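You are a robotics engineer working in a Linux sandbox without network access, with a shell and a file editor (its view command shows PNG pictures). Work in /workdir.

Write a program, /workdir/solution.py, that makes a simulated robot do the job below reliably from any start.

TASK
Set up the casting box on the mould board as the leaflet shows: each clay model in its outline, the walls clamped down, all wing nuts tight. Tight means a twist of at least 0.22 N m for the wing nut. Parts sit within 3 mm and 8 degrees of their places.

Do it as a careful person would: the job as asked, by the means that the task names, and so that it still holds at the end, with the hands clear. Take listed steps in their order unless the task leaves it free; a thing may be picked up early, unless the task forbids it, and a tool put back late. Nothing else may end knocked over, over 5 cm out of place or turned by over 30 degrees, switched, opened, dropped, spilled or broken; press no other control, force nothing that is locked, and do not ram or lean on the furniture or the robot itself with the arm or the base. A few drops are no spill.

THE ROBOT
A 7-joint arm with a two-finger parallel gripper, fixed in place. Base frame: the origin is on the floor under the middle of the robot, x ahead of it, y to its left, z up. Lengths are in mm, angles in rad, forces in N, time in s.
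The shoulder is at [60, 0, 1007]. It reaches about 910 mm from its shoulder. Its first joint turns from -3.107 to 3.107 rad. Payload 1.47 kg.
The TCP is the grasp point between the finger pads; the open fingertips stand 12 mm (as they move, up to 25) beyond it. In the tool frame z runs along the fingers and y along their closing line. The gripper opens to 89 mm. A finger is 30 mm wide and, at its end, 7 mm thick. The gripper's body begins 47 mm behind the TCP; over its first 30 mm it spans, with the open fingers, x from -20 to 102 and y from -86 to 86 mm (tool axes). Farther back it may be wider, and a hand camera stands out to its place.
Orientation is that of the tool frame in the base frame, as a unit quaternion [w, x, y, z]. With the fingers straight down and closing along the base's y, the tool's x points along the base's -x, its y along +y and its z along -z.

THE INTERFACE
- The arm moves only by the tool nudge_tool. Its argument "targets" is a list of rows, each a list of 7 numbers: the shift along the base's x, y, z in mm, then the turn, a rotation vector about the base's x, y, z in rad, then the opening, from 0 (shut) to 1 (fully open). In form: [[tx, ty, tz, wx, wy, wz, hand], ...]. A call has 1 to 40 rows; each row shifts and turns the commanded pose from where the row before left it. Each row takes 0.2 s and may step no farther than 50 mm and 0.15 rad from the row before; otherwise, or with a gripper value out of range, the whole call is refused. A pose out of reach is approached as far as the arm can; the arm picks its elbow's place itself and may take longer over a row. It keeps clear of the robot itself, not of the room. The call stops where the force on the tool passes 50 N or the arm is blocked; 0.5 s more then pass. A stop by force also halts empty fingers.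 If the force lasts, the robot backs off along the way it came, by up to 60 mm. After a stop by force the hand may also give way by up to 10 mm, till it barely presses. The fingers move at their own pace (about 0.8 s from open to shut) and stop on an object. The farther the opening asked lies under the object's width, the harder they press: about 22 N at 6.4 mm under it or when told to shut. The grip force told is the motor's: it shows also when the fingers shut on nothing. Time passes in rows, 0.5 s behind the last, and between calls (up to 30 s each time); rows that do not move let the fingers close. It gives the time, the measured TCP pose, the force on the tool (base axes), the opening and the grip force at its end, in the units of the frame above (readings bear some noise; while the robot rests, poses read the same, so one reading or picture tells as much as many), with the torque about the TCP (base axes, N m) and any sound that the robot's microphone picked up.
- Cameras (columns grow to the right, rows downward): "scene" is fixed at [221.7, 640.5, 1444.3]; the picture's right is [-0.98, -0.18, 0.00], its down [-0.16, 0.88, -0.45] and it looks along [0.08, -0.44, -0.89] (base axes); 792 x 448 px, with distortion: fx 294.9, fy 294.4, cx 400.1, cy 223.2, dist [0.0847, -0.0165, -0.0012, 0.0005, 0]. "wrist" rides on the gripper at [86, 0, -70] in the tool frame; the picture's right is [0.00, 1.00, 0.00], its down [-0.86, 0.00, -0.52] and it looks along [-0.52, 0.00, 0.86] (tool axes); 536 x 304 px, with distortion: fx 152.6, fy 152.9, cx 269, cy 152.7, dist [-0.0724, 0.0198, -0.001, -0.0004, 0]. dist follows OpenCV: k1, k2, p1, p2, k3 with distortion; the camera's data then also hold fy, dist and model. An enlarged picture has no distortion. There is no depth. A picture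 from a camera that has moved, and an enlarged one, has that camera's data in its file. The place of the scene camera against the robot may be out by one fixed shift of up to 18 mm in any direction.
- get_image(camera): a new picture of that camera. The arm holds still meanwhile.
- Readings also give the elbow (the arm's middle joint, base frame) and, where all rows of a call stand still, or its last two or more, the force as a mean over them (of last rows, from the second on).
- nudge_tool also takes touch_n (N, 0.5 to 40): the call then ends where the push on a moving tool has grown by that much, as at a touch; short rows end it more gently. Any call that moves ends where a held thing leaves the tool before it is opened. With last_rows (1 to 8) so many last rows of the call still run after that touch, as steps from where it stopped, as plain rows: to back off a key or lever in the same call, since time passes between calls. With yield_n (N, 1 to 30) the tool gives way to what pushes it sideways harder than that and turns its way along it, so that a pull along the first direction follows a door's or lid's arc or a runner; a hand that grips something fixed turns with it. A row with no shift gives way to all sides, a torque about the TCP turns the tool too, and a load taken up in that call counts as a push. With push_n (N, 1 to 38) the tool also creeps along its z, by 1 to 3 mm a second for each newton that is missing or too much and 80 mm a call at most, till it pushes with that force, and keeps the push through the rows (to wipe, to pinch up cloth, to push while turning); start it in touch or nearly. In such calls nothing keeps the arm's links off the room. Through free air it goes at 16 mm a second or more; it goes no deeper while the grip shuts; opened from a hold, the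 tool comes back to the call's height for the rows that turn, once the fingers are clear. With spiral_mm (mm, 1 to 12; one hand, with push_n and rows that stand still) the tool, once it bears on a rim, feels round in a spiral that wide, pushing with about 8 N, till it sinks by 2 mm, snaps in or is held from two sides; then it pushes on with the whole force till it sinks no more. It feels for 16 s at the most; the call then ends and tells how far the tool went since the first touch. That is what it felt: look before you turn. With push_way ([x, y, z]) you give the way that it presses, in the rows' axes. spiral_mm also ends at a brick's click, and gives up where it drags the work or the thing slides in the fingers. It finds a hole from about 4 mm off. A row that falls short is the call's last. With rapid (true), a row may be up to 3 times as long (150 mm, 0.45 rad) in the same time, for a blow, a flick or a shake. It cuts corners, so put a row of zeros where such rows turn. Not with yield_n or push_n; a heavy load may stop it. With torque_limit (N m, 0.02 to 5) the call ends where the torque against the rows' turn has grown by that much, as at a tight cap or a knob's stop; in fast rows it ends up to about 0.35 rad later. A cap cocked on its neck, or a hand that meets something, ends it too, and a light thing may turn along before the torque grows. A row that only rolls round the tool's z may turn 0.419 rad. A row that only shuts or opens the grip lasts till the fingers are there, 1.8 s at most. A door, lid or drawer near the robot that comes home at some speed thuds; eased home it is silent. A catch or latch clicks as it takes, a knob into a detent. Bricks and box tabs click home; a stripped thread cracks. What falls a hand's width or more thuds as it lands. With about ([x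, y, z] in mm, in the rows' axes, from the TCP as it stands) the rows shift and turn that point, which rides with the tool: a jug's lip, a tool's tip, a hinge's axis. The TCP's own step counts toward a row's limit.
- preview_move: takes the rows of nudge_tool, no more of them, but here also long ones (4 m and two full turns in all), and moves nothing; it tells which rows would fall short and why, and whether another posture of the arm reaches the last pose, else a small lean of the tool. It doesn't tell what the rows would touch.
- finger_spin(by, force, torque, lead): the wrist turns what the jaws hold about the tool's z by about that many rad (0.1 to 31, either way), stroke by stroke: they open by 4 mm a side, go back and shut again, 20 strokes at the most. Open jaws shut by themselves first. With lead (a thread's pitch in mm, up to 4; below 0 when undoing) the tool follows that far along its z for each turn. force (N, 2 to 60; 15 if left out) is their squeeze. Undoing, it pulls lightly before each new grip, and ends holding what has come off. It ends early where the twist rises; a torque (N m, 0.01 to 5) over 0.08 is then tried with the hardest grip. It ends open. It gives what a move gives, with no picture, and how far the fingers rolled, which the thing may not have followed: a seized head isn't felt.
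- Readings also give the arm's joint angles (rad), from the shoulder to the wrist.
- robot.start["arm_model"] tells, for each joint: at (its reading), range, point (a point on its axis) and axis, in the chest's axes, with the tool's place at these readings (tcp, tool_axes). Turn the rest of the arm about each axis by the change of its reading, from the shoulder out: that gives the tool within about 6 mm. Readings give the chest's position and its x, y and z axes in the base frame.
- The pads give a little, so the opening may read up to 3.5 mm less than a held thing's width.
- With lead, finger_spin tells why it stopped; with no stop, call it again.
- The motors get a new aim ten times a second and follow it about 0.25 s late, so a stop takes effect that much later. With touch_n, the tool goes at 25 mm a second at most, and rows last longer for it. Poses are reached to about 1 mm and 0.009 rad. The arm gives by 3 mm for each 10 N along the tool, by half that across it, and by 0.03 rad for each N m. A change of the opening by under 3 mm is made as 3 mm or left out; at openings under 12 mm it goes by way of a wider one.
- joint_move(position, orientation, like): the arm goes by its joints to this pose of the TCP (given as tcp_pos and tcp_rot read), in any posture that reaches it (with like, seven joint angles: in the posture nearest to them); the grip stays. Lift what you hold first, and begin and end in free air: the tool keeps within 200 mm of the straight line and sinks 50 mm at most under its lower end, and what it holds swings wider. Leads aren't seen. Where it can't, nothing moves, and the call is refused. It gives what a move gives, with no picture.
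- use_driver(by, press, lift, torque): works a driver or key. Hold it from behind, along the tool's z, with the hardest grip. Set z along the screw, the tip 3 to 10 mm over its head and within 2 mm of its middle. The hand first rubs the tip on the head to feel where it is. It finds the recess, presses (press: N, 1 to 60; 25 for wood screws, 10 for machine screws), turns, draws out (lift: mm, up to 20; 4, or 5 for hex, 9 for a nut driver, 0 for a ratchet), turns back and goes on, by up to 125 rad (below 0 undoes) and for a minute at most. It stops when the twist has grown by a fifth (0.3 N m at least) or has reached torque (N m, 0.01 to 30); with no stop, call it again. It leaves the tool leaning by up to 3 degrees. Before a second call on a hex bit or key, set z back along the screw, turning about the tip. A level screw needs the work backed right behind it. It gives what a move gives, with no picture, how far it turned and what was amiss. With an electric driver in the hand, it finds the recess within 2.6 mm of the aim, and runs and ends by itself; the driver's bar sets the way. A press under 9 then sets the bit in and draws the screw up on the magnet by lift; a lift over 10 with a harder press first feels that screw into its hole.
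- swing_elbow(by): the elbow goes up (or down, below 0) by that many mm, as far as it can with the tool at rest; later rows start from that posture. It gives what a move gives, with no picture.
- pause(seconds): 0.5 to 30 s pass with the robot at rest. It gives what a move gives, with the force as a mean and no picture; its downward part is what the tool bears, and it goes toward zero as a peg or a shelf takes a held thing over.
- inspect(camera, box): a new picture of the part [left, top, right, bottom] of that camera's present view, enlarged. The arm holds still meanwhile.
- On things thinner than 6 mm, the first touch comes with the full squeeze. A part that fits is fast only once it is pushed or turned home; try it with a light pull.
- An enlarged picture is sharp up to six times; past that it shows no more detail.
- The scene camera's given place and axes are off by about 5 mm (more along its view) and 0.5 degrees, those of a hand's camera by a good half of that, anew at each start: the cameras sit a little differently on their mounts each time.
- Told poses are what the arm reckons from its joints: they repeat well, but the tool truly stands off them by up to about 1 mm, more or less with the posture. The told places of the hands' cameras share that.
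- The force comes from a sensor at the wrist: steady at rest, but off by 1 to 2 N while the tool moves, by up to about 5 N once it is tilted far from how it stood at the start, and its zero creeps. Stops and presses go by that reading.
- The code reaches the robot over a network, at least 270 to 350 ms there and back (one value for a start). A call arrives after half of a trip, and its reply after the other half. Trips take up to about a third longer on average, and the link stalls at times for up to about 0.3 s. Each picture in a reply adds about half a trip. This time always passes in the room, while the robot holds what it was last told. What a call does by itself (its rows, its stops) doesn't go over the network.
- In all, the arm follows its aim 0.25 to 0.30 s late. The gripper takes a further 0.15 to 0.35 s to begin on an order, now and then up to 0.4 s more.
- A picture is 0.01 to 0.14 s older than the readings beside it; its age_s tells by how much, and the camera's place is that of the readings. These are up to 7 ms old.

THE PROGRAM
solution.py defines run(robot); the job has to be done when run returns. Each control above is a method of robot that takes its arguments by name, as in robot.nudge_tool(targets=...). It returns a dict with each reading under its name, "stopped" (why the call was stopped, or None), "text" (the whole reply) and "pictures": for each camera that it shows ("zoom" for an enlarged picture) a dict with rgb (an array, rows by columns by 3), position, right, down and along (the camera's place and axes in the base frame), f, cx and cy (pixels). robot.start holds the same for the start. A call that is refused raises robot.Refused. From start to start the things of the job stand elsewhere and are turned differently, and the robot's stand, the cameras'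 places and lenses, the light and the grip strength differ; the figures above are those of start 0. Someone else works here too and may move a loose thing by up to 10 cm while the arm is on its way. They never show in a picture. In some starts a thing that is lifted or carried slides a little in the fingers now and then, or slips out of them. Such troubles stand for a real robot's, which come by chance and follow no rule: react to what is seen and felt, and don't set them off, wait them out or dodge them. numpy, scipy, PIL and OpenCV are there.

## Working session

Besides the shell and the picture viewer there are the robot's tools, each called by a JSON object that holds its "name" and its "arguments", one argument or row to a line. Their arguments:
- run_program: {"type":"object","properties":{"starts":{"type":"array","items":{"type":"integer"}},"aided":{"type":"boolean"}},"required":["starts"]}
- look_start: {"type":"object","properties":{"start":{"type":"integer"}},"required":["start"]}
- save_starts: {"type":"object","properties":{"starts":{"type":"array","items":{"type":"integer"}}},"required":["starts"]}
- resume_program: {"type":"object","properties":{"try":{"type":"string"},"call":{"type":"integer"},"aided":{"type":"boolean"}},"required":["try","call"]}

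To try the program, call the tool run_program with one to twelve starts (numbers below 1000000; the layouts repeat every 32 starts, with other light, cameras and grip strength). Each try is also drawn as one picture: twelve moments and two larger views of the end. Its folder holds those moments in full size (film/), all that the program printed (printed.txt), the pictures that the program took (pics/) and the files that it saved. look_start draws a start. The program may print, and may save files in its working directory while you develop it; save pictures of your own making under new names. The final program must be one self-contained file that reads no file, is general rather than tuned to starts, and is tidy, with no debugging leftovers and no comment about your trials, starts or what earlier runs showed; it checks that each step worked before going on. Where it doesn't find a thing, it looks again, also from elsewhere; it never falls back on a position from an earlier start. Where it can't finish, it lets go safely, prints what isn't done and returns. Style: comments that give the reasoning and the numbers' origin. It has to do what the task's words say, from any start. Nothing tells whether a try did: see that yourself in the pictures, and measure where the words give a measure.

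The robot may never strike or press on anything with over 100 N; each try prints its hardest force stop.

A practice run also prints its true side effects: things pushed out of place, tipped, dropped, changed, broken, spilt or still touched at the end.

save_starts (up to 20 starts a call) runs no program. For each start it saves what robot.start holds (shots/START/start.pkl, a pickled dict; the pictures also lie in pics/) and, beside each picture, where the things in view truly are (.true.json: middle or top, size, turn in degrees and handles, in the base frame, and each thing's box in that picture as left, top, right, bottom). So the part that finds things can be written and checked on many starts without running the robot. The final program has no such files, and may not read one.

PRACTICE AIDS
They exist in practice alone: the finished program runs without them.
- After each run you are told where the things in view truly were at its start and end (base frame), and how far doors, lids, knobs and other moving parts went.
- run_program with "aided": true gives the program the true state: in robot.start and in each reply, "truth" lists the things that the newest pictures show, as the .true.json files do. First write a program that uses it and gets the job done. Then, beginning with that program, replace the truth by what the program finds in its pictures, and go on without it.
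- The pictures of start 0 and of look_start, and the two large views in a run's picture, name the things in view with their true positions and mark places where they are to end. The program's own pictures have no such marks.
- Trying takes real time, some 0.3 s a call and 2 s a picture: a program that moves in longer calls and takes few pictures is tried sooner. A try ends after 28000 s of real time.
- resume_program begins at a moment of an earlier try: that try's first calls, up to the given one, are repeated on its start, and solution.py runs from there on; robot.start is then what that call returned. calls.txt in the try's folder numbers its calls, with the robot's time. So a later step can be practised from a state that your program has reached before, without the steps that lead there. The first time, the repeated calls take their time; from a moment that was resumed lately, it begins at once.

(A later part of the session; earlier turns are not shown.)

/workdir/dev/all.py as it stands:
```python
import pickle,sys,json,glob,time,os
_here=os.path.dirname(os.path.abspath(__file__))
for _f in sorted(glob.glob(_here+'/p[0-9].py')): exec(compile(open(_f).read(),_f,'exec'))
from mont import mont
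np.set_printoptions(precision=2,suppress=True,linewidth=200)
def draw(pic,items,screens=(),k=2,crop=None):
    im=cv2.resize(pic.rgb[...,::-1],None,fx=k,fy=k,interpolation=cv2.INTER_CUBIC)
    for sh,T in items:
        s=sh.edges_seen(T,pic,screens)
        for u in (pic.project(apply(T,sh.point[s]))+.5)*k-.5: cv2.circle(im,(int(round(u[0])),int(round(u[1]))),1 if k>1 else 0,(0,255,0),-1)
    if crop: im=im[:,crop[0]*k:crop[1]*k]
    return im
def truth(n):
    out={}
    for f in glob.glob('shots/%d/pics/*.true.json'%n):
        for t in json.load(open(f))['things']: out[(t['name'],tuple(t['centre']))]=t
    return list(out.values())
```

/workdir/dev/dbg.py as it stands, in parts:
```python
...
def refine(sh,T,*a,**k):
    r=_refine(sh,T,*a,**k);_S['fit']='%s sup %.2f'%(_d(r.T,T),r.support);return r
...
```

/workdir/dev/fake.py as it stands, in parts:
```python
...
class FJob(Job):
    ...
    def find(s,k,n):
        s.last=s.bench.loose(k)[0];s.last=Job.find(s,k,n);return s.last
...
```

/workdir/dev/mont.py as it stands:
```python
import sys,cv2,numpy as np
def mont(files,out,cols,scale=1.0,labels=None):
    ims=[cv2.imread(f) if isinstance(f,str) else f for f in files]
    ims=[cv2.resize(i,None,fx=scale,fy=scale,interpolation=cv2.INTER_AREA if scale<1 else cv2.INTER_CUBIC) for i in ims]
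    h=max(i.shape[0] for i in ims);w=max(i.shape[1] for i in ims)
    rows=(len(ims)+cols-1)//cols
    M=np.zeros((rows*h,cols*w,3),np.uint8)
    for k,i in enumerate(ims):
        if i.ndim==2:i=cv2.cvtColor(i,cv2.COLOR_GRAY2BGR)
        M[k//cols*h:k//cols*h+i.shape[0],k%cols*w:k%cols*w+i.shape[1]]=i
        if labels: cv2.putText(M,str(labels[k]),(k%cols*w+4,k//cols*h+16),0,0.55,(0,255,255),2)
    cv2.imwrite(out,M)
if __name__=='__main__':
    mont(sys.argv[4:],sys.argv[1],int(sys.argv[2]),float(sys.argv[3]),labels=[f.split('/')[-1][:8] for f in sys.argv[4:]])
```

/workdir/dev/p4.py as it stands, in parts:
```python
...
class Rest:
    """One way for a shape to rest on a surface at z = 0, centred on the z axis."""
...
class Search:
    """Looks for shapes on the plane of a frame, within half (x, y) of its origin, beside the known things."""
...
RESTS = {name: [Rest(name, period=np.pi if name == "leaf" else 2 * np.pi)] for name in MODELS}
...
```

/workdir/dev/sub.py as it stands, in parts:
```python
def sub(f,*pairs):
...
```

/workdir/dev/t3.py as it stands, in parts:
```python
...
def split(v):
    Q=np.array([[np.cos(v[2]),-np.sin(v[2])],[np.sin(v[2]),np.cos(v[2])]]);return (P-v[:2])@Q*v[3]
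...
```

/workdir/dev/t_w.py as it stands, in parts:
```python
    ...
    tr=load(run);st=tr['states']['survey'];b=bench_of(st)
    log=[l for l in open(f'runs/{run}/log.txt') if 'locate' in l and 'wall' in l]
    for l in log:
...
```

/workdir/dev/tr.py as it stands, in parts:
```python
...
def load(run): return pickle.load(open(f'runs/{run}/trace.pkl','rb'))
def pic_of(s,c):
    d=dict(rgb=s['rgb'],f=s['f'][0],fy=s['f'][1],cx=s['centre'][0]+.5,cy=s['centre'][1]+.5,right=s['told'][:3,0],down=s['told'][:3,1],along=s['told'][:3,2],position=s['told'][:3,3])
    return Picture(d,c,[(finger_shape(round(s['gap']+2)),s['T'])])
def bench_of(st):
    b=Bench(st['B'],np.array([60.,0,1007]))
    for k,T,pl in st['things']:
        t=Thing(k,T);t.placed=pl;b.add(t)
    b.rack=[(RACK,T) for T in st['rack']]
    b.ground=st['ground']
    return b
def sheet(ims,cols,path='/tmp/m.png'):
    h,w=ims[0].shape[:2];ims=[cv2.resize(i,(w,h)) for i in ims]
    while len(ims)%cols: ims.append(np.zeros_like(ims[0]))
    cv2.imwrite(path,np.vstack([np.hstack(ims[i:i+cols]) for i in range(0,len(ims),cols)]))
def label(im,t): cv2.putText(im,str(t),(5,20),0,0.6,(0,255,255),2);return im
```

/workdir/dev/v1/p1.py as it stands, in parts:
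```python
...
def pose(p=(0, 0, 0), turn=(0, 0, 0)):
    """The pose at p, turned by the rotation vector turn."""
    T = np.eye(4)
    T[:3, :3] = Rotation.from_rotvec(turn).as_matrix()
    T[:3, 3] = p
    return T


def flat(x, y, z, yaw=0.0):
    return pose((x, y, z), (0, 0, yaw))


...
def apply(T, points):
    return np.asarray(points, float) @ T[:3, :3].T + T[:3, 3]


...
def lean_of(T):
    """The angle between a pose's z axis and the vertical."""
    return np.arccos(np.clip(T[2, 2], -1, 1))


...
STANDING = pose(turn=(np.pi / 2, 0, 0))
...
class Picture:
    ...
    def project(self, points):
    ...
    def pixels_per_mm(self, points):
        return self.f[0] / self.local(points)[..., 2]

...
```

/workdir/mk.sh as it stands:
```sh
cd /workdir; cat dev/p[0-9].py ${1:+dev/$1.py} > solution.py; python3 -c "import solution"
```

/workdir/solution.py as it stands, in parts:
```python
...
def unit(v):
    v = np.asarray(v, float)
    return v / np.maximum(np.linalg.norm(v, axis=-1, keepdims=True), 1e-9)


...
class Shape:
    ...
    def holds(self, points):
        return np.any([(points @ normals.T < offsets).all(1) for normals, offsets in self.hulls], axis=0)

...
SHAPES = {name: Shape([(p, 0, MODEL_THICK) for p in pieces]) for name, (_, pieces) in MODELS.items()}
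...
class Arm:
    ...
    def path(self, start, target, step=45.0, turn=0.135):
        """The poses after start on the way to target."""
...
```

```bash
cd /workdir && cat > dev/t_hull.py <<'E'
import sys; sys.path.insert(0,'.')
from solution import *
from scipy.spatial import ConvexHull
sh=SHAPES['nut']
g=np.stack(np.meshgrid(np.arange(-22,22,.25),np.arange(-9,9,.25),np.arange(0,21,.25)),-1).reshape(-1,3)+.125
ins=sh.holds(g)
print('com solid',g[ins].mean(0), ins.sum()/64)
ins2=ins&(np.hypot(g[:,0],g[:,1])>4.25)
print('com holed',g[ins2].mean(0), ins2.sum()/64)
V=sh.vertices
H=ConvexHull(V)
for com in (g[ins].mean(0),g[ins2].mean(0)):
  seen=[]
  for eq in H.equations:
    n,d=eq[:3],eq[3]
    if any(n@m>0.9999 for m in seen): continue
    seen.append(n)
    on=V[np.abs(V@n+d)<1e-3]
    h=-(com@n+d)
    p=com+h*n
    a=unit(np.cross(n,[.3,.5,.8])); b=np.cross(n,a)
    poly=cv2.convexHull(np.c_[on@a,on@b].astype(np.float32))
    m=cv2.pointPolygonTest(poly,(float(p@a),float(p@b)),True)
    if m>-0.7 and n[0]>-1e-6 and n[1]>-1e-6: print(np.round(n,3),'h',round(h,2),'margin',round(m,2))
  print()
E
python3 dev/t_hull.py; cat dev/tr.py | head -80; cat dev/dbg.py; cat dev/mkres.py
```

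```text
com solid [0.  0.  8.2] 3745.25
com holed [0.  0.  8.7] 3118.25
[0.  0.9 0.5] h 8.27 margin 1.52
[ 0.5  0.5 -0.7] h 11.4 margin 0.1
[0.1 0.9 0.3] h 8.4 margin 0.11
[0. 0. 1.] h 12.82 margin 2.0
[ 0.3  1.  -0. ] h 7.98 margin 0.55
[0.1 1.  0. ] h 7.95 margin 0.9
[-0.  0. -1.] h 8.18 margin 7.95

[0.  0.9 0.5] h 7.99 margin 1.93
[ 0.5  0.5 -0.7] h 11.79 margin -0.15
[0.1 0.9 0.3] h 8.22 margin -0.15
[0. 0. 1.] h 12.29 margin 2.0
[ 0.3  1.  -0. ] h 7.98 margin 0.55
[0.1 1.  0. ] h 7.95 margin 0.9
[-0.  0. -1.] h 8.71 margin 7.95

from all import *
def load(run): return pickle.load(open(f'runs/{run}/trace.pkl','rb'))
def pic_of(s,c):
    d=dict(rgb=s['rgb'],f=s['f'][0],fy=s['f'][1],cx=s['centre'][0]+.5,cy=s['centre'][1]+.5,right=s['told'][:3,0],down=s['told'][:3,1],along=s['told'][:3,2],position=s['told'][:3,3])
    return Picture(d,c,[(finger_shape(round(s['gap']+2)),s['T'])])
def bench_of(st):
    b=Bench(st['B'],np.array([60.,0,1007]))
    for k,T,pl in st['things']:
        t=Thing(k,T);t.placed=pl;b.add(t)
    b.rack=[(RACK,T) for T in st['rack']]
    b.ground=st['ground']
    return b
def sheet(ims,cols,path='/tmp/m.png'):
    h,w=ims[0].shape[:2];ims=[cv2.resize(i,(w,h)) for i in ims]
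    while len(ims)%cols: ims.append(np.zeros_like(ims[0]))
    cv2.imwrite(path,np.vstack([np.hstack(ims[i:i+cols]) for i in range(0,len(ims),cols)]))
def label(im,t): cv2.putText(im,str(t),(5,20),0,0.6,(0,255,255),2);return im


# ---- development trace ----
import pickle,time as _time,traceback
np.set_printoptions(precision=1,suppress=True,linewidth=220)
_S=dict(calls=0,t=0,shots=[],job=None,states={},depth=0)
class _Spy:
    def __init__(s,r): s.r=r;s.start=r.start;s.Refused=r.Refused
    def __getattr__(s,n):
        def f(**k):
            d=getattr(s.r,n)(**k);_S['calls']+=1;_S['t']=d.get('t',_S['t']);st=d.get('stopped')
            extra=[l for l in d['text'].split('\n') if any(w in l for w in('sound','heard','spiral','felt','short','reach','thud','crack','click'))]
            if n!='inspect' and (extra or (st and 'as much as was asked' not in st and 'by the amount asked' not in st) or 'push_n' in k): _log('  !',n,{a:b for a,b in k.items() if a!='targets'} if n=='nudge_tool' else '',(st or '')[:160],[e[:200] for e in extra if e[:30]!=(st or '')[:30]],'gap',d.get('finger_gap'),'F',d.get('force'))
            return d
        return f
def _log(*a):
    with open('log.txt','a') as f: print('%4d %4.0f'%(_S['calls'],_S['t']),*a,file=f)
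def _d(A,B,axes=np.eye(3)): return difference(A,B,axes)*[1,1,1,57.3,57.3,57.3]
def _state(j): return dict(c=j.correction,B=j.bench.board,things=[(t.kind,t.T.copy(),t.placed) for t in j.bench.things],rack=[T for _,T in j.bench.rack],ground=j.bench.ground,mount=j.mount,ceiling=j.ceiling,aim=j.arm.aim,hand=j.arm.hand,pictures={k:{a:b for a,b in v.items() if a!='rgb'} for k,v in j.pictures.items()})
def _wrap(name,after):
    f=getattr(Job,name)
    def g(s,*a,**k):
        pre=(s.hold,a[0].T.copy() if a and hasattr(a[0],'kind') else None);r=f(s,*a,**k);after(s,r,pre,*a,**k);return r
    setattr(Job,name,g)
_wrap('calibrate',lambda s,r,p,*a:_log('cal',s.correction[:3,3],np.degrees(rotvec(s.correction)).round(2).tolist(),s.bench.board[:3,3],'%.2f'%np.degrees(yaw_of(s.bench.board))))
_wrap('survey',lambda s,r,p,*a,**k:(_log('survey missing',s.missing()),_S['states'].setdefault('survey',_state(s))))
_wrap('locate',lambda s,r,p,t:_log('locate',t.kind,r,t.centre,'moved %.1f'%np.linalg.norm(t.T[:3,3]-p[1][:3,3]),'merit',_S.get('merit'),'r %.0f'%s.arm.radius(t.centre)))
_wrap('pick',lambda s,r,p,t,g:_log('pick',t.kind,'w %.1f gap %.1f play %.1f'%(g.width,s.arm.gap,(g.gap-g.width)/2),'polar',s.arm.polar(g.T)[3:].round(2).tolist(),'J3 %.2f'%s.arm.joints[2]))
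_wrap('measure_hold',lambda s,r,p:_log(' hold',_d(s.hold,p[0]),'sup %.2f'%r.support))
_wrap('lower',lambda s,r,p,T,st,to:_log('  lower %.1f'%r,bool(s.arm.stopped),'err',_d(s.arm.T,s.arm.aim)[[0,1,5]].round(2).tolist()) if s.held else (_log('  lower(pick) %.1f'%r) if s.arm.stopped else None))
_wrap('seat',lambda s,r,p,g:_log(' seated',_d(s.arm.T@s.hold,g,g[:3,:3]),'F',s.arm.force))
_wrap('sits',lambda s,r,p,t,*a:_log(' sits',t.kind,r,_S.get('fit')))
_wrap('shove',lambda s,r,p,t:_log(' shove',t.kind,r,t.centre))
_wrap('take_anew',lambda s,r,p,*a:_log(' anew gap',s.arm.gap))
_wrap('set_aside',lambda s,r,p:_log(' aside',s.arm.T[:3,3]))
_wrap('stand_up',lambda s,r,p,n,g:_log(' stood',n.centre,s.arm.joints))
_wrap('screw_on',lambda s,r,p,pl:(_log('== screwed'),_S['states'].update({_S['calls']:_state(s)})))
_wrap('turn_nut',lambda s,r,p,n,a,pace,**k:_S.setdefault('tw',[]).append(('%.2f'%s.arm.torque[2] if abs(a)<1 else '|' if r else '~')) if k.get('torque_limit')!=SNUG else _log('  turn %.2f'%a,r,'z %.2f'%(n.T[2,3]-s.bench.board[2,3]-66),'tcp %.1f'%(s.arm.T[2,3]-s.bench.board[2,3]),'gap',s.arm.gap,'F',s.arm.force,'M %.2f'%s.arm.torque[2]))
_wrap('reach_nut',lambda s,r,p,n:_log('reach nut z %.2f'%(n.T[2,3]-s.bench.board[2,3]-66),_d(n.T,p[1]),'M %.2f'%s.arm.torque[2]))
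_wrap('tighten',lambda s,r,p,pl,*a:(_log('== tight',a,'z %.2f'%(s.bench.part_at('nut',pl).T[2,3]-s.bench.board[2,3]-66),'twists',' '.join(_S.pop('tw',[]))),_S['states'].update({_S['calls']:_state(s)})))
def _inst(s,r,p,k,pl):
    if _S['calls'] not in _S['states']:
        _S['states'][_S['calls']]=_state(s)
        if r: _log('== installed',k)
_wrap('install',_inst)
def _look(s,pic,p,pts): _S['shots'].append(dict(call=_S['calls'],rgb=pic.rgb,f=pic.f,centre=pic.centre,told=pic.told,T=s.arm.T,gap=s.arm.gap,hold=s.hold if s.held else None,kind=s.held and s.held.kind))
_wrap('look',_look)
_find=Search.find
def _f(s,*a,**k):
    r=_find(s,*a,**k);_S['merit']=[round(float(m),2) for m,_ in sorted(r,key=lambda x:-x[0])[:2]];return r
Search.find=_f
_refine=refine
def refine(sh,T,*a,**k):
    r=_refine(sh,T,*a,**k);_S['fit']='%s sup %.2f'%(_d(r.T,T),r.support);return r
_F=Failed.__init__
def _fi(s,*a): _F(s,*a);_log('  FAILED',*a)
Failed.__init__=_fi
_run=run
def run(robot):
    try: _run(_Spy(robot))
    finally:
        _log('end, cpu %.0f'%_time.process_time());pickle.dump(dict(shots=_S['shots'],states=_S['states']),open('trace.pkl','wb'))
"""python3 dev/mkres.py RUN KEY [extra.py] : builds solution.py that resumes from a saved state"""
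import sys,pickle,base64,re,subprocess,glob
run,key=sys.argv[1],sys.argv[2]
tr=pickle.load(open(f'runs/{run}/trace.pkl','rb'))
print(list(tr['states']))
st=tr['states'][key if key=='survey' else int(key)]
if 'pictures' not in st:
    n=int(re.search(r'start(\d+)',run).group(1))
    s=pickle.load(open(f'shots/{n}/start.pkl','rb'))
    st['pictures']={k:{a:b for a,b in v.items() if a!='rgb'} for k,v in s['pictures'].items()}
blob=base64.b64encode(pickle.dumps(st)).decode()
src=f'''
import base64
_ST=pickle.loads(base64.b64decode("{blob}"))
def _restore(robot):
    j=Job.__new__(Job);j.arm=Arm(robot);s=_ST
    j.pictures={{k:dict(v,rgb=np.zeros((304,536,3) if k=='wrist' else (448,792,3),np.uint8)) for k,v in s['pictures'].items()}}
    j.mount,j.correction,j.ceiling=s['mount'],s['c'],s['ceiling'];j.held=j.hold=j.width=None
    j.bench=Bench(s['B'],j.arm.shoulder)
    for k,T,pl in s['things']:
        t=Thing(k,T);t.placed=pl;j.bench.add(t)
    j.bench.rack=[(RACK,T) for T in s['rack']];j.bench.ground=s['ground'];j.arm.aim=s['aim'];j.arm.hand=s['hand']
    _S['calls']={key if key!='survey' else 0}
    return j
def _main(j): j.assemble(KIT);j.clamp();j.persist(j.review_models)
def _run(robot):
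    try: _main(_restore(robot))
    except Failed as e: print('Not done:',e)
'''
if len(sys.argv)>3: src+=open(sys.argv[3]).read()
parts=''.join(open(f).read() for f in sorted(glob.glob('dev/p[0-9].py')))
open('solution.py','w').write(parts+open('dev/dbg.py').read()+src)
subprocess.run('python3 -c "import solution"',shell=True)
```

```bash
cd /workdir && ls runs | tail -30; grep -n -i "slip\|thud\|Trying\|turned" runs/023_start5/log.txt runs/023_start13/log.txt | cut -c1-220 | head -70
```

```text
015_start14
015_start4
016_start11
016_start14
017_start0
018_start0
019_start0
020_start0
021_start1
021_start2
021_start3
021_start4
021_start5
021_start6
021_start7
021_start8
022_start2
022_start3
022_start4
022_start5
022_start6
022_start7
023_start10
023_start11
023_start12
023_start13
023_start3
023_start5
023_start8
023_start9
runs/023_start5/log.txt:170: 446 1130   ! nudge_tool {} stopped in row 11: the held thing left the tool; the commanded pose is now the measured one ['heard: thud'] gap 17.9 F [-0.6, -0.5, -0.2]
runs/023_start5/log.txt:171: 447 1132   FAILED the nut slipped out of the fingers
runs/023_start5/log.txt:195: 539 1390   ! nudge_tool {} stopped in row 6: the held thing left the tool; the commanded pose is now the measured one ['heard: thud'] gap 4.2 F [-0.4, -0.2, -0.4]
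runs/023_start5/log.txt:196: 540 1392   FAILED the nut slipped out of the fingers
runs/023_start13/log.txt:59: 138  345   FAILED the long wall slipped out of the fingers
runs/023_start13/log.txt:157: 370  939   FAILED the nut slipped out of the fingers
```

```bash
cd /workdir && sed -n 150,260p runs/023_start5/log.txt | cut -c1-200; echo ------; sed -n 145,260p runs/023_start13/log.txt | cut -c1-200
```

```text
 371  907  hold [-0.5  0.1  0.1  0.1  1.   0.4] sup 0.92
 373  912   lower 4.4 True err [0.17, -0.27, -0.14]
 373  912  seated [ 0.5 -0.3  0.4  0.1 -0.  -0.2] F [ 0.1 -0.7  0.1]
 376  916  sits nut True [ 0.2 -0.1  0.  -0.   0.   0. ] sup 0.88
 376  916 == installed nut
 380  923 reach nut z 8.07 [ 0.   0.   0.4  0.   0.  -0.1] M 0.00
 383  933   turn 2.78 False z 7.15 tcp 101.5 gap 16.7 F [-1.8 -0.3  3.7] M 0.03
 407 1025   turn 32.85 False z 1.00 tcp 94.1 gap 16.7 F [-0.8 -3.  -0.5] M 0.02
 409 1029 == screwed
 410 1033   FAILED the robot refused a move (it found no way there; nothing moved)
 411 1033 locate nut True [ 283.4 -163.3  748.3] moved 0.3 merit [1.19, 0.87] r 277
 417 1053  shove nut True [ 283.4 -118.3  748.3]
 420 1057 locate nut True [ 286.4 -137.3  748.3] moved 21.4 merit [1.02, 0.65] r 265
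 426 1078  shove nut True [ 286.4 -182.3  748.3]
 428 1081 locate nut True [ 286.8 -186.4  748.4] moved 3.5 merit [1.21, 0.78] r 294
 433 1095 pick nut w 42.4 gap 41.0 play 6.0 polar [-1.33, -0.0, 0.0] J3 -0.43
 435 1102   lower 25.0 True err [0.53, -0.13, -0.12]
 437 1106  aside [ 350.2 -244.6  824.3]
 440 1111 locate nut True [ 352.7 -241.2  748.4] moved 1.1 merit [1.2, 0.86] r 379
 445 1124 pick nut w 41.5 gap 40.7 play 7.0 polar [1.45, 0.0, -0.0] J3 0.01
 446 1130   ! nudge_tool {} stopped in row 11: the held thing left the tool; the commanded pose is now the measured one ['heard: thud'] gap 17.9 F [-0.6, -0.5, -0.2]
 447 1132   FAILED the nut slipped out of the fingers
 451 1138 locate nut True [ 272.2 -244.8  748.5] moved 1.2 merit [1.04, 0.79] r 324
 456 1153 pick nut w 41.5 gap 40.7 play 7.0 polar [2.6, -0.0, -0.0] J3 0.41
 461 1172   lower 25.6 True err [0.12, 0.17, -0.03]
 464 1180  stood [ 396.7 -424.   750.7] [-0.9  0.3  0.   1.9 -0.   0.9 -0. ]
 466 1182 locate nut True [ 395.3 -422.4  750.7] moved 2.2 merit [1.13, 0.5] r 539
 471 1196 pick nut w 16.0 gap 16.7 play 7.0 polar [-1.34, -0.0, 0.0] J3 0.14
 473 1201  hold [ 0.5 -0.1 -0.7  0.6  0.5 -0.1] sup 0.91
 475 1206   lower 5.2 True err [0.45, -0.01, 0.01]
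 476 1208   lower 5.2 True err [0.45, -0.01, 0.01]
 476 1208  seated [ 0.6 -0.1  1.2 -0.2 -0.1  0. ] F [-0.7 -0.8  0.1]
 479 1211  sits nut True [ 0.1  0.2  0.   0.   0.  -0.2] sup 0.83
 479 1211 == installed nut
 483 1219 reach nut z 7.88 [ 0.   0.   0.2  0.   0.  -0.2] M 0.00
 486 1228   turn 2.82 False z 7.14 tcp 101.0 gap 16.7 F [-2.8 -1.2  4.4] M 0.01
 508 1310   turn 30.34 False z 1.00 tcp 94.0 gap 16.7 F [-0.5 -0.2 -0.2] M -0.02
 510 1314 == screwed
 520 1337 locate nut True [ 286.2 -333.   748.3] moved 0.4 merit [0.99, 0.8] r 403
 520 1337 locate nut True [ 286.2 -333.   748.3] moved 76.4 merit [0.99, 0.8] r 403
 525 1350 pick nut w 18.5 gap 20.5 play 6.0 polar [1.36, 0.0, -0.0] J3 0.04
 527 1358   lower 25.8 True err [0.34, 0.44, -0.12]
 529 1362  aside [ 321.1 -328.9  826.6]
 531 1364 locate nut True [ 321.2 -328.9  748.5] moved 0.8 merit [1.18, 0.81] r 420
 536 1379 pick nut w 41.5 gap 40.7 play 7.0 polar [1.91, 0.0, -0.0] J3 0.23
 539 1390   ! nudge_tool {} stopped in row 6: the held thing left the tool; the commanded pose is now the measured one ['heard: thud'] gap 4.2 F [-0.4, -0.2, -0.4]
 540 1392   FAILED the nut slipped out of the fingers
 552 1424 locate nut False [ 379.9 -402.7  752. ] moved 0.0 merit [0.59, 0.57] r 514
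 567 1456 survey missing ['nut']
 584 1496 survey missing ['nut']
 584 1496   FAILED no nut is to be found
 599 1539 survey missing []
 607 1577 locate nut False [ 283.9 -382.8  748.1] moved 0.0 merit [0.6, 0.59] r 444
 624 1609 survey missing ['nut']
 624 1609   FAILED no nut is to be found
 639 1654 survey missing []
 643 1676 locate nut True [ 283.2 -383.2  748.1] moved 1.1 merit [0.91, 0.81] r 444
 648 1692 pick nut w 41.5 gap 41.0 play 7.0 polar [2.44, -0.0, -0.0] J3 0.11
 653 1712   lower 24.4 True err [0.42, -0.04, -0.05]
 656 1720  stood [ 365.6 -426.5  750.7] [-0.9  0.3 -0.1  2.   0.   0.9 -0. ]
 664 1744 locate nut False [ 365.6 -426.5  750.7] moved 0.0 merit [0.6, 0.57] r 525
 679 1775 survey missing []
 687 1813 locate nut False [ 373.2 -443.2  748.2] moved 0.0 merit [0.59, 0.57] r 543
 704 1846 survey missing ['nut']
 704 1846   FAILED no nut is to be found
 719 1886 survey missing []
 727 1925 locate nut False [ 373.3 -442.9  748.2] moved 0.0 merit [0.61, 0.57] r 543
 744 1957 survey missing ['nut']
 744 1957   FAILED no nut is to be found
 759 1999 survey missing []
 767 2033 locate nut False [ 373.2 -442.9  748.2] moved 0.0 merit [0.61, 0.56] r 543
 784 2066 survey missing ['nut']
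 784 2066   FAILED no nut is to be found
 799 2110 survey missing ['nut']
 816 2152 survey missing ['nut']
 816 2152   FAILED no nut is to be found
 831 2193 survey missing []
 839 2233 locate nut False [ 373.2 -443.2  748.2] moved 0.0 merit [0.62, 0.6] r 543
 856 2265 survey missing ['nut']
 856 2265   FAILED no nut is to be found
 871 2309 survey missing []
 879 2348 locate nut False [ 372.9 -443.1  748.2] moved 0.0 merit [0.6, 0.59] r 543
 896 2380 survey missing ['nut']
 896 2380   FAILED no nut is to be found
 911 2425 survey missing []
 919 2465 locate nut False [ 373.3 -443.1  748.2] moved 0.0 merit [0.61, 0.58] r 543
 936 2497 survey missing ['nut']
 936 2497   FAILED no nut is to be found
 938 2517 end, cpu 498
------
 323  795  hold [ 0.7  0.7 -0.3 -0.   0.7 -0.1] sup 0.95
 325  800   lower 4.6 True err [0.84, -0.19, 0.13]
 325  800  seated [ 0.4 -0.7  0.6  0.1 -0.2  0.3] F [-0.2  0.1  0.6]
 328  804  sits nut True [-0.3 -0.7  0.  -0.   0.   0.4] sup 0.85
 328  804 == installed nut
 332  812 reach nut z 8.36 [0.  0.  0.7 0.  0.  0.6] M -0.01
 335  822   turn 2.69 False z 7.16 tcp 101.4 gap 16.8 F [-1.5 -1.6  3.6] M 0.02
 359  915   turn 32.45 False z 1.00 tcp 94.5 gap 16.8 F [-1.5 -0.1  2.3] M 0.00
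 361  919 == screwed
 363  923 locate nut True [572.6 209.7 747.7] moved 0.8 merit [1.08, 0.86] r 554
 368  936 pick nut w 41.5 gap 40.9 play 7.0 polar [-1.03, -0.0, 0.0] J3 0.12
 369  938   ! nudge_tool {} stopped in row 5: the held thing left the tool; the commanded pose is now the measured one [] gap 0.0 F [-0.6, 0.3, 0.1]
 370  939   FAILED the nut slipped out of the fingers
 381  968 locate nut False [570.9 209.1 747.6] moved 0.0 merit [0.57, 0.55] r 552
 383  976 locate nut True [391.7 182.7 747.6] moved 1.7 merit [1.19, 0.98] r 379
 388  988 pick nut w 41.5 gap 40.9 play 7.0 polar [-0.21, -0.0, 0.0] J3 0.16
 393 1001   lower 25.9 True err [0.69, 0.04, -0.09]
 396 1010  stood [533.  228.2 750.1] [ 0.4  0.3  0.1  2.  -0.   0.9  0. ]
 398 1012 locate nut True [530.2 225.2 750.2] moved 4.1 merit [1.11, 0.66] r 521
 403 1025 pick nut w 16.0 gap 16.8 play 7.0 polar [-1.34, -0.0, -0.0] J3 0.22
 405 1029  hold [ 0.6  0.1 -0.2 -0.1  0.5  0. ] sup 0.93
 407 1034   lower 4.5 True err [0.11, 0.01, 0.06]
 407 1034  seated [ 0.2 -0.2  0.5  0.1  0.1  0.1] F [-0.7  0.6  0.5]
 410 1038  sits nut True [-0.1 -0.2  0.1 -0.   0.   0. ] sup 0.90
 410 1038 == installed nut
 414 1046 reach nut z 8.40 [0.  0.  0.7 0.  0.  0.2] M 0.00
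 417 1055   turn 2.77 False z 7.15 tcp 101.0 gap 16.8 F [-2.  -0.8  3.4] M 0.02
 439 1142   turn 30.44 False z 1.00 tcp 94.6 gap 16.8 F [-0.8 -0.3  2.7] M -0.01
 441 1146 == screwed
 443 1150 locate nut True [716.3  79.7 747.7] moved 0.9 merit [1.23, 0.95] r 661
 448 1164 pick nut w 41.5 gap 40.9 play 7.0 polar [1.59, 0.0, 0.0] J3 -0.35
 452 1178   lower 26.3 True err [0.34, -0.33, -0.07]
 455 1186  stood [717.3  98.9 750.1] [ 0.2  0.8 -0.1  1.2  0.1  1.2 -0. ]
 457 1188 locate nut True [715.4  97.7 750.2] moved 2.2 merit [1.12, 0.53] r 663
 462 1202 pick nut w 16.0 gap 16.8 play 7.0 polar [-1.33, -0.0, 0.0] J3 0.17
 464 1208  hold [ 0.7  0.  -0.6 -0.3  0.2  0. ] sup 0.96
 466 1213   lower 4.6 True err [-0.45, 0.37, -0.08]
 466 1213  seated [ 0.6 -0.1  0.6 -0.3 -0.1 -0.1] F [-0.1  0.1  0.6]
 469 1217  sits nut True [ 0.1  0.1  0.   0.  -0.   0.5] sup 0.84
 469 1217 == installed nut
 473 1225 reach nut z 7.87 [0.  0.  0.2 0.  0.  0.5] M 0.00
 476 1236   turn 3.80 False z 6.94 tcp 100.5 gap 16.8 F [-2.5 -4.6  6.9] M 0.03
 496 1312   turn 27.92 False z 1.00 tcp 94.1 gap 16.8 F [-1.2 -2.9  1.7] M 0.02
 498 1316 == screwed
 513 1347 survey missing []
 521 1377 locate nut True [622.2 183.5 747.5] moved 0.3 merit [0.93, 0.89] r 592
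 521 1377 locate nut True [622.2 183.5 747.5] moved 3.2 merit [0.93, 0.89] r 592
 526 1393 pick nut w 41.5 gap 41.3 play 7.0 polar [2.28, 0.0, -0.0] J3 -0.14
 531 1410   lower 25.4 True err [-0.67, 0.01, 0.09]
 534 1418  stood [617.2 173.  750.1] [ 0.3  0.5 -0.   1.7  0.   1.  -0. ]
 547 1450 locate nut False [632.6 176.6 747.4] moved 0.0 merit [0.53, 0.52] r 599
 547 1450 locate nut False [632.6 176.6 747.4] moved 9.5 merit [0.53, 0.52] r 599
 560 1480 survey missing ['nut']
 577 1523 survey missing ['nut']
 577 1523   FAILED no nut is to be found
 593 1571 survey missing ['nut']
 610 1616 survey missing ['nut']
 610 1616   FAILED no nut is to be found
 626 1662 survey missing ['nut']
 643 1705 survey missing []
 653 1750 locate nut False [633.8 176.1 747.5] moved 0.0 merit [0.62, 0.58] r 600
 653 1750   FAILED no nut is to be found
 669 1784 survey missing ['nut']
 686 1827 survey missing ['nut']
 686 1827   FAILED no nut is to be found
 702 1874 survey missing ['nut']
 719 1918 survey missing ['nut']
 719 1918   FAILED no nut is to be found
 735 1964 survey missing ['nut']
 752 2009 survey missing []
 762 2053 locate nut False [633.9 176.2 747.6] moved 0.0 merit [0.6, 0.6] r 601
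 762 2053   FAILED no nut is to be found
 778 2086 survey missing ['nut']
 795 2130 survey missing []
 805 2177 locate nut False [633.  176.9 747.5] moved 0.0 merit [0.59, 0.58] r 600
 805 2177   FAILED no nut is to be found
 821 2210 survey missing ['nut']
 838 2254 survey missing ['nut']
 838 2254   FAILED no nut is to be found
 854 2301 survey missing ['nut']
 871 2341 survey missing ['nut']
 871 2341   FAILED no nut is to be found
 887 2388 survey missing ['nut']
 904 2432 survey missing ['nut']
 904 2432   FAILED no nut is to be found
 920 2478 survey missing ['nut']
 937 2524 survey missing []
 946 2568 locate nut False [  4.5 479.1 747.5] moved 0.0 merit [0.72, 0.68] r 482
 946 2568   FAILED no nut is to be found
 948 2574 end, cpu 522
```

```bash
cd /workdir && grep -h -B4 "nut slipped" runs/02[0-3]*/log.txt | cut -c1-200
```

```text
 623 1346  aside [635.8 278.3 826.3]
 625 1349 locate nut True [636.8 278.7 748.4] moved 0.7 merit [1.2, 0.94] r 640
 630 1362 pick nut w 41.5 gap 40.9 play 7.0 polar [-0.37, -0.0, 0.0] J3 0.00
 631 1366   ! nudge_tool {} stopped in row 10: the held thing left the tool; the commanded pose is now the measured one [] gap 24.4 F [-0.1, -1.2, 0.8]
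 632 1367   FAILED the nut slipped out of the fingers
--
 352  914 == screwed
 354  918 locate nut True [ 486.8 -134.6  748.4] moved 0.5 merit [1.13, 0.81] r 447
 359  934 pick nut w 41.5 gap 40.9 play 4.0 polar [2.57, 0.0, -0.0] J3 -0.19
 363  950   FAILED the nut has turned in the fingers
 366  958   FAILED the nut slipped out of the fingers
--
 613 1265 == screwed
 616 1272 locate nut True [ 409.8 -270.2  748.2] moved 0.8 merit [1.05, 0.93] r 442
 621 1285 pick nut w 41.5 gap 40.7 play 7.0 polar [-1.7, -0.0, 0.0] J3 0.03
 624 1297   ! nudge_tool {} stopped in row 11: the held thing left the tool; the commanded pose is now the measured one ['heard: thud'] gap 16.7 F [-0.4, -0.5, -0.3]
 625 1298   FAILED the nut slipped out of the fingers
--
 299  760  aside [641.7 212.6 824.9]
 301  763 locate nut True [681.6 319.5 748.1] moved 0.6 merit [1.16, 0.78] r 699
 306  776 pick nut w 41.5 gap 40.8 play 7.0 polar [0.23, -0.0, 0.0] J3 0.19
 307  779   ! nudge_tool {} stopped in row 6: the held thing left the tool; the commanded pose is now the measured one ['heard: thud'] gap 0.0 F [0.0, -0.6, -0.6]
 308  780   FAILED the nut slipped out of the fingers
--
 361  919 == screwed
 363  923 locate nut True [572.6 209.7 747.7] moved 0.8 merit [1.08, 0.86] r 554
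 368  936 pick nut w 41.5 gap 40.9 play 7.0 polar [-1.03, -0.0, 0.0] J3 0.12
 369  938   ! nudge_tool {} stopped in row 5: the held thing left the tool; the commanded pose is now the measured one [] gap 0.0 F [-0.6, 0.3, 0.1]
 370  939   FAILED the nut slipped out of the fingers
--
 366  968  stood [701.9  32.2 750.4] [ 0.1  0.7 -0.   1.4 -0.   1.1  0. ]
 370  975 locate nut True [700.1  31.5 750.4] moved 1.9 merit [1.04, 0.67] r 641
 375  990 pick nut w 16.0 gap 16.7 play 7.0 polar [-1.33, -0.0, 0.0] J3 0.18
 376  993   ! nudge_tool {} stopped in row 8: the held thing left the tool; the commanded pose is now the measured one ['heard: thud'] gap 0.0 F [0.0, -0.2, -0.8]
 377  994   FAILED the nut slipped out of the fingers
--
 445 1187 == screwed
 447 1191 locate nut True [679.9 158.1 747.8] moved 7.4 merit [1.24, 0.97] r 640
 452 1205 pick nut w 41.5 gap 40.9 play 7.0 polar [-1.22, -0.0, 0.0] J3 0.23
 455 1217   ! nudge_tool {} stopped in row 5: the held thing left the tool; the commanded pose is now the measured one [] gap 12.0 F [0.4, 0.2, -2.0]
 456 1218   FAILED the nut slipped out of the fingers
--
 437 1106  aside [ 350.2 -244.6  824.3]
 440 1111 locate nut True [ 352.7 -241.2  748.4] moved 1.1 merit [1.2, 0.86] r 379
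 445 1124 pick nut w 41.5 gap 40.7 play 7.0 polar [1.45, 0.0, -0.0] J3 0.01
 446 1130   ! nudge_tool {} stopped in row 11: the held thing left the tool; the commanded pose is now the measured one ['heard: thud'] gap 17.9 F [-0.6, -0.5, -0.2]
 447 1132   FAILED the nut slipped out of the fingers
--
 529 1362  aside [ 321.1 -328.9  826.6]
 531 1364 locate nut True [ 321.2 -328.9  748.5] moved 0.8 merit [1.18, 0.81] r 420
 536 1379 pick nut w 41.5 gap 40.7 play 7.0 polar [1.91, 0.0, -0.0] J3 0.23
 539 1390   ! nudge_tool {} stopped in row 6: the held thing left the tool; the commanded pose is now the measured one ['heard: thud'] gap 4.2 F [-0.4, -0.2, -0.4]
 540 1392   FAILED the nut slipped out of the fingers
```

```bash
cd /workdir && cat dev/sub.py && cat > /tmp/e.py <<'E'
import sys; sys.path.insert(0,'dev')
from sub import sub
sub('p4','''# A nut that lies on its side rolls onto one wing, by 14.7 degrees.
''','''# A nut that lies on its side rolls onto one wing, by 14.7 degrees. One that has fallen
# may also lie on both wing tips and the hub's rim, with its axis dipping by 30.7 degrees.
NUT_DIP = 0.536
''','''           + [Rest("nut", period=np.pi, level=16)],''','''           + [Rest("nut", pose(turn=(NUT_DIP, 0, 0)) @ STANDING),
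              Rest("nut", period=np.pi, level=16)],''')
E
python3 /tmp/e.py; sh mk.sh; cat dev/all.py; cat > dev/t_dip.py <<'E'
import sys; sys.path.insert(0,'dev')
from tr import *
import re
print([np.round(r.T[:3,2],2) for r in RESTS['nut']],[r.level for r in RESTS['nut']])
for run in sys.argv[1:]:
    tr=load(run); st=tr['states']; 
    L=[(int(l.split()[0]),l) for l in open(f'runs/{run}/log.txt') if 'locate nut' in l]
    keys=sorted(k for k in st if k!='survey')
    for call,l in L[:14]:
        s=[s for s in tr['shots'] if s['call']<=call][-1]
        S=st[[k for k in keys if k<=call][-1]]
        b=bench_of(S); p=pic_of(s,S['c'])
        c=np.array([float(x) for x in re.search(r'\[(.*?)\]',l).group(1).split()])
        known=b.fixtures+[(t.shape,t.T) for t in b.things if t.kind!='nut' or t.placed]
        m=25 if 'True' in l else 130
        S_=Search([p],flat(c[0],c[1],b.table),[24+m]*2,known)
        f=S_.find('nut',4)
        by={}
        for me,T in f:
            k='up' if lean_of(T)<.7 else 'dip' if lean_of(T)>1.85 else 'lie'
            by[k]=max(by.get(k,0),round(float(me),2))
        print(run,call,l.split()[4],by)
E
OMP_NUM_THREADS=1 python3 dev/t_dip.py 023_start5 023_start13
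```

```text
def sub(f,*pairs):
    s=open(f'/workdir/dev/{f}.py').read()
    for a,b in zip(pairs[::2],pairs[1::2]):
        if isinstance(a,tuple):
            assert s.count(a[0])==1,(f,a,s.count(a[0]));i=s.index(a[0]);s=s[:i]+b+s[s.index(a[1],i):]
        else:
            assert s.count(a)==1,(f,a,s.count(a));s=s.replace(a,b)
    open(f'/workdir/dev/{f}.py','w').write(s)
import pickle,sys,json,glob,time,os
_here=os.path.dirname(os.path.abspath(__file__))
for _f in sorted(glob.glob(_here+'/p[0-9].py')): exec(compile(open(_f).read(),_f,'exec'))
from mont import mont
np.set_printoptions(precision=2,suppress=True,linewidth=200)
def draw(pic,items,screens=(),k=2,crop=None):
    im=cv2.resize(pic.rgb[...,::-1],None,fx=k,fy=k,interpolation=cv2.INTER_CUBIC)
    for sh,T in items:
        s=sh.edges_seen(T,pic,screens)
        for u in (pic.project(apply(T,sh.point[s]))+.5)*k-.5: cv2.circle(im,(int(round(u[0])),int(round(u[1]))),1 if k>1 else 0,(0,255,0),-1)
    if crop: im=im[:,crop[0]*k:crop[1]*k]
    return im
def truth(n):
    out={}
    for f in glob.glob('shots/%d/pics/*.true.json'%n):
        for t in json.load(open(f))['things']: out[(t['name'],tuple(t['centre']))]=t
    return list(out.values())
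[array([ 0., -1.,  0.]), array([-0., -1.,  0.]), array([ 0.  , -0.86, -0.51]), array([0., 0., 1.])] [12, 12, 10, 16]
023_start5 284 True {'lie': 1.07, 'dip': 0.71, 'up': 0.57}
023_start5 298 True {'lie': 0.55, 'dip': 0.49, 'up': 1.06}
023_start5 345 True {'lie': 1.04, 'dip': 0.7, 'up': 0.52}
023_start5 364 True {'lie': 0.68, 'dip': 0.53, 'up': 0.93}
023_start5 411 True {'lie': 1.2, 'dip': 0.73, 'up': 0.5}
023_start5 420 True {'lie': 1.01, 'dip': 0.53, 'up': 0.51}
023_start5 428 True {'lie': 1.22, 'dip': 0.74, 'up': 0.59}
023_start5 440 True {'lie': 1.2, 'dip': 0.66, 'up': 0.53}
023_start5 451 True {'lie': 1.02, 'dip': 0.7, 'up': 0.6}
023_start5 466 True {'lie': 0.52, 'dip': 0.46, 'up': 1.13}
023_start5 520 True {'lie': 1.02, 'dip': 0.7, 'up': 0.51}
023_start5 520 True {'lie': 1.02, 'dip': 0.7, 'up': 0.51}
023_start5 531 True {'lie': 1.18, 'dip': 0.7, 'up': 0.51}
023_start5 552 False {'lie': 0.67, 'dip': 0.74, 'up': 0.56}
023_start13 301 True {'lie': 1.15, 'dip': 0.7, 'up': 0.44}
023_start13 316 True {'lie': 0.67, 'dip': 0.62, 'up': 1.02}
023_start13 363 True {'lie': 1.08, 'dip': 0.66, 'up': 0.5}
023_start13 381 False {'lie': 0.76, 'dip': 0.91, 'up': 0.62}
023_start13 383 True {'lie': 1.2, 'dip': 0.93, 'up': 0.58}
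023_start13 398 True {'lie': 0.64, 'dip': 0.55, 'up': 1.12}
023_start13 443 True {'lie': 1.24, 'dip': 0.81, 'up': 0.56}
023_start13 457 True {'lie': 0.5, 'dip': 0.49, 'up': 1.12}
023_start13 521 True {'lie': 0.92, 'dip': 0.94, 'up': 0.58}
023_start13 521 True {'lie': 0.92, 'dip': 0.94, 'up': 0.58}
023_start13 547 False {'lie': 0.76, 'dip': 1.03, 'up': 0.66}
023_start13 547 False {'lie': 0.76, 'dip': 1.03, 'up': 0.66}
023_start13 653 False {'lie': 0.74, 'dip': 1.02, 'up': 0.65}
023_start13 762 False {'lie': 0.77, 'dip': 1.01, 'up': 0.66}
```

```bash
cd /workdir && cat > dev/t_dip2.py <<'E'
import sys; sys.path.insert(0,'dev')
from tr import *
ims=[]
for run,lo,hi,c in (('023_start13',371,376,(570.9,209.1)),('023_start13',514,537,(622.2,183.5)),('023_start13',640,648,(633.8,176.1)),('023_start5',600,603,(283.9,-382.8)),('023_start5',640,659,(283.2,-383.2)),('023_start5',680,683,(373.2,-443.2))):
    tr=load(run); st=tr['states']; keys=sorted(k for k in st if k!='survey')
    for s in tr['shots']:
        if not lo<=s['call']<=hi: continue
        S=st[[k for k in keys if k<=s['call']][-1]]
        b=bench_of(S); p=pic_of(s,S['c'])
        known=b.fixtures+[(t.shape,t.T) for t in b.things if t.kind!='nut' or t.placed]
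        f=Search([p],flat(c[0],c[1],b.table),[60]*2,known).find('nut',4)
        by={}
        for me,T in f:
            k='up' if lean_of(T)<.7 else 'dip' if lean_of(T)>1.85 else 'lie'
            by[k]=max(by.get(k,0),round(float(me),2))
        if not f: continue
        me,T=max(f,key=lambda x:x[0])
        g=refine(SHAPES['nut'],T,[p],(3,3,1,.2,.2,.2))
        print(run,s['call'],by,'ppm %.1f'%p.pixels_per_mm(T[:3,3]),'free: lean %.1f sup %.2f'%(np.degrees(lean_of(g.T)),g.support))
        im=draw(p,[(SHAPES['nut'],T)],k=2); u=(p.project(apply(T,SHAPES['nut'].middle))*2).astype(int); h=int(60*p.pixels_per_mm(T[:3,3]))
        im=cv2.getRectSubPix(im,(2*h,2*h),tuple(map(float,u)))
        ims.append(label(cv2.resize(im,(360,360)),f"{s['call']} {me:.2f}"))
sheet(ims,4)
E
OMP_NUM_THREADS=1 python3 dev/t_dip2.py
```

```text
023_start13 374 {'lie': 0.69, 'dip': 1.07, 'up': 0.51} ppm 2.4 free: lean 122.9 sup 0.86
023_start13 376 {'lie': 0.72, 'dip': 0.86, 'up': 0.56} ppm 0.7 free: lean 120.6 sup 0.64
023_start13 515 {'lie': 0.72, 'dip': 1.2, 'up': 0.54} ppm 2.1 free: lean 123.2 sup 0.91
023_start13 517 {'lie': 0.87, 'dip': 0.94, 'up': 0.57} ppm 0.6 free: lean 120.3 sup 0.64
023_start13 519 {'lie': 0.76, 'dip': 1.16, 'up': 0.53} ppm 2.0 free: lean 123.1 sup 0.91
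023_start13 521 {'lie': 0.95, 'dip': 0.91, 'up': 0.59} ppm 0.6 free: lean 87.9 sup 0.68
023_start13 536 {'lie': 0.71, 'dip': 1.19, 'up': 0.59} ppm 2.6 free: lean 122.6 sup 0.97
023_start13 645 {'lie': 0.83, 'dip': 1.18, 'up': 0.49} ppm 2.4 free: lean 122.7 sup 0.94
023_start13 647 {'lie': 0.88, 'dip': 1.07, 'up': 0.65} ppm 0.6 free: lean 117.0 sup 0.78
023_start5 601 {'lie': 0.73, 'dip': 1.11, 'up': 0.51} ppm 2.1 free: lean 122.9 sup 0.91
023_start5 603 {'lie': 0.85, 'dip': 0.87, 'up': 0.53} ppm 0.7 free: lean 120.8 sup 0.63
023_start5 641 {'lie': 0.73, 'dip': 1.13, 'up': 0.56} ppm 2.0 free: lean 122.8 sup 0.90
023_start5 643 {'lie': 0.89, 'dip': 0.87, 'up': 0.45} ppm 0.6 free: lean 85.6 sup 0.71
023_start5 658 {'lie': 0.44, 'dip': 0.17} ppm 2.0 free: lean 88.7 sup 0.35
023_start5 681 {'lie': 0.82, 'dip': 1.13, 'up': 0.47} ppm 2.2 free: lean 121.8 sup 0.87
023_start5 683 {'lie': 0.85, 'dip': 1.05, 'up': 0.54} ppm 0.6 free: lean 123.0 sup 0.76
```

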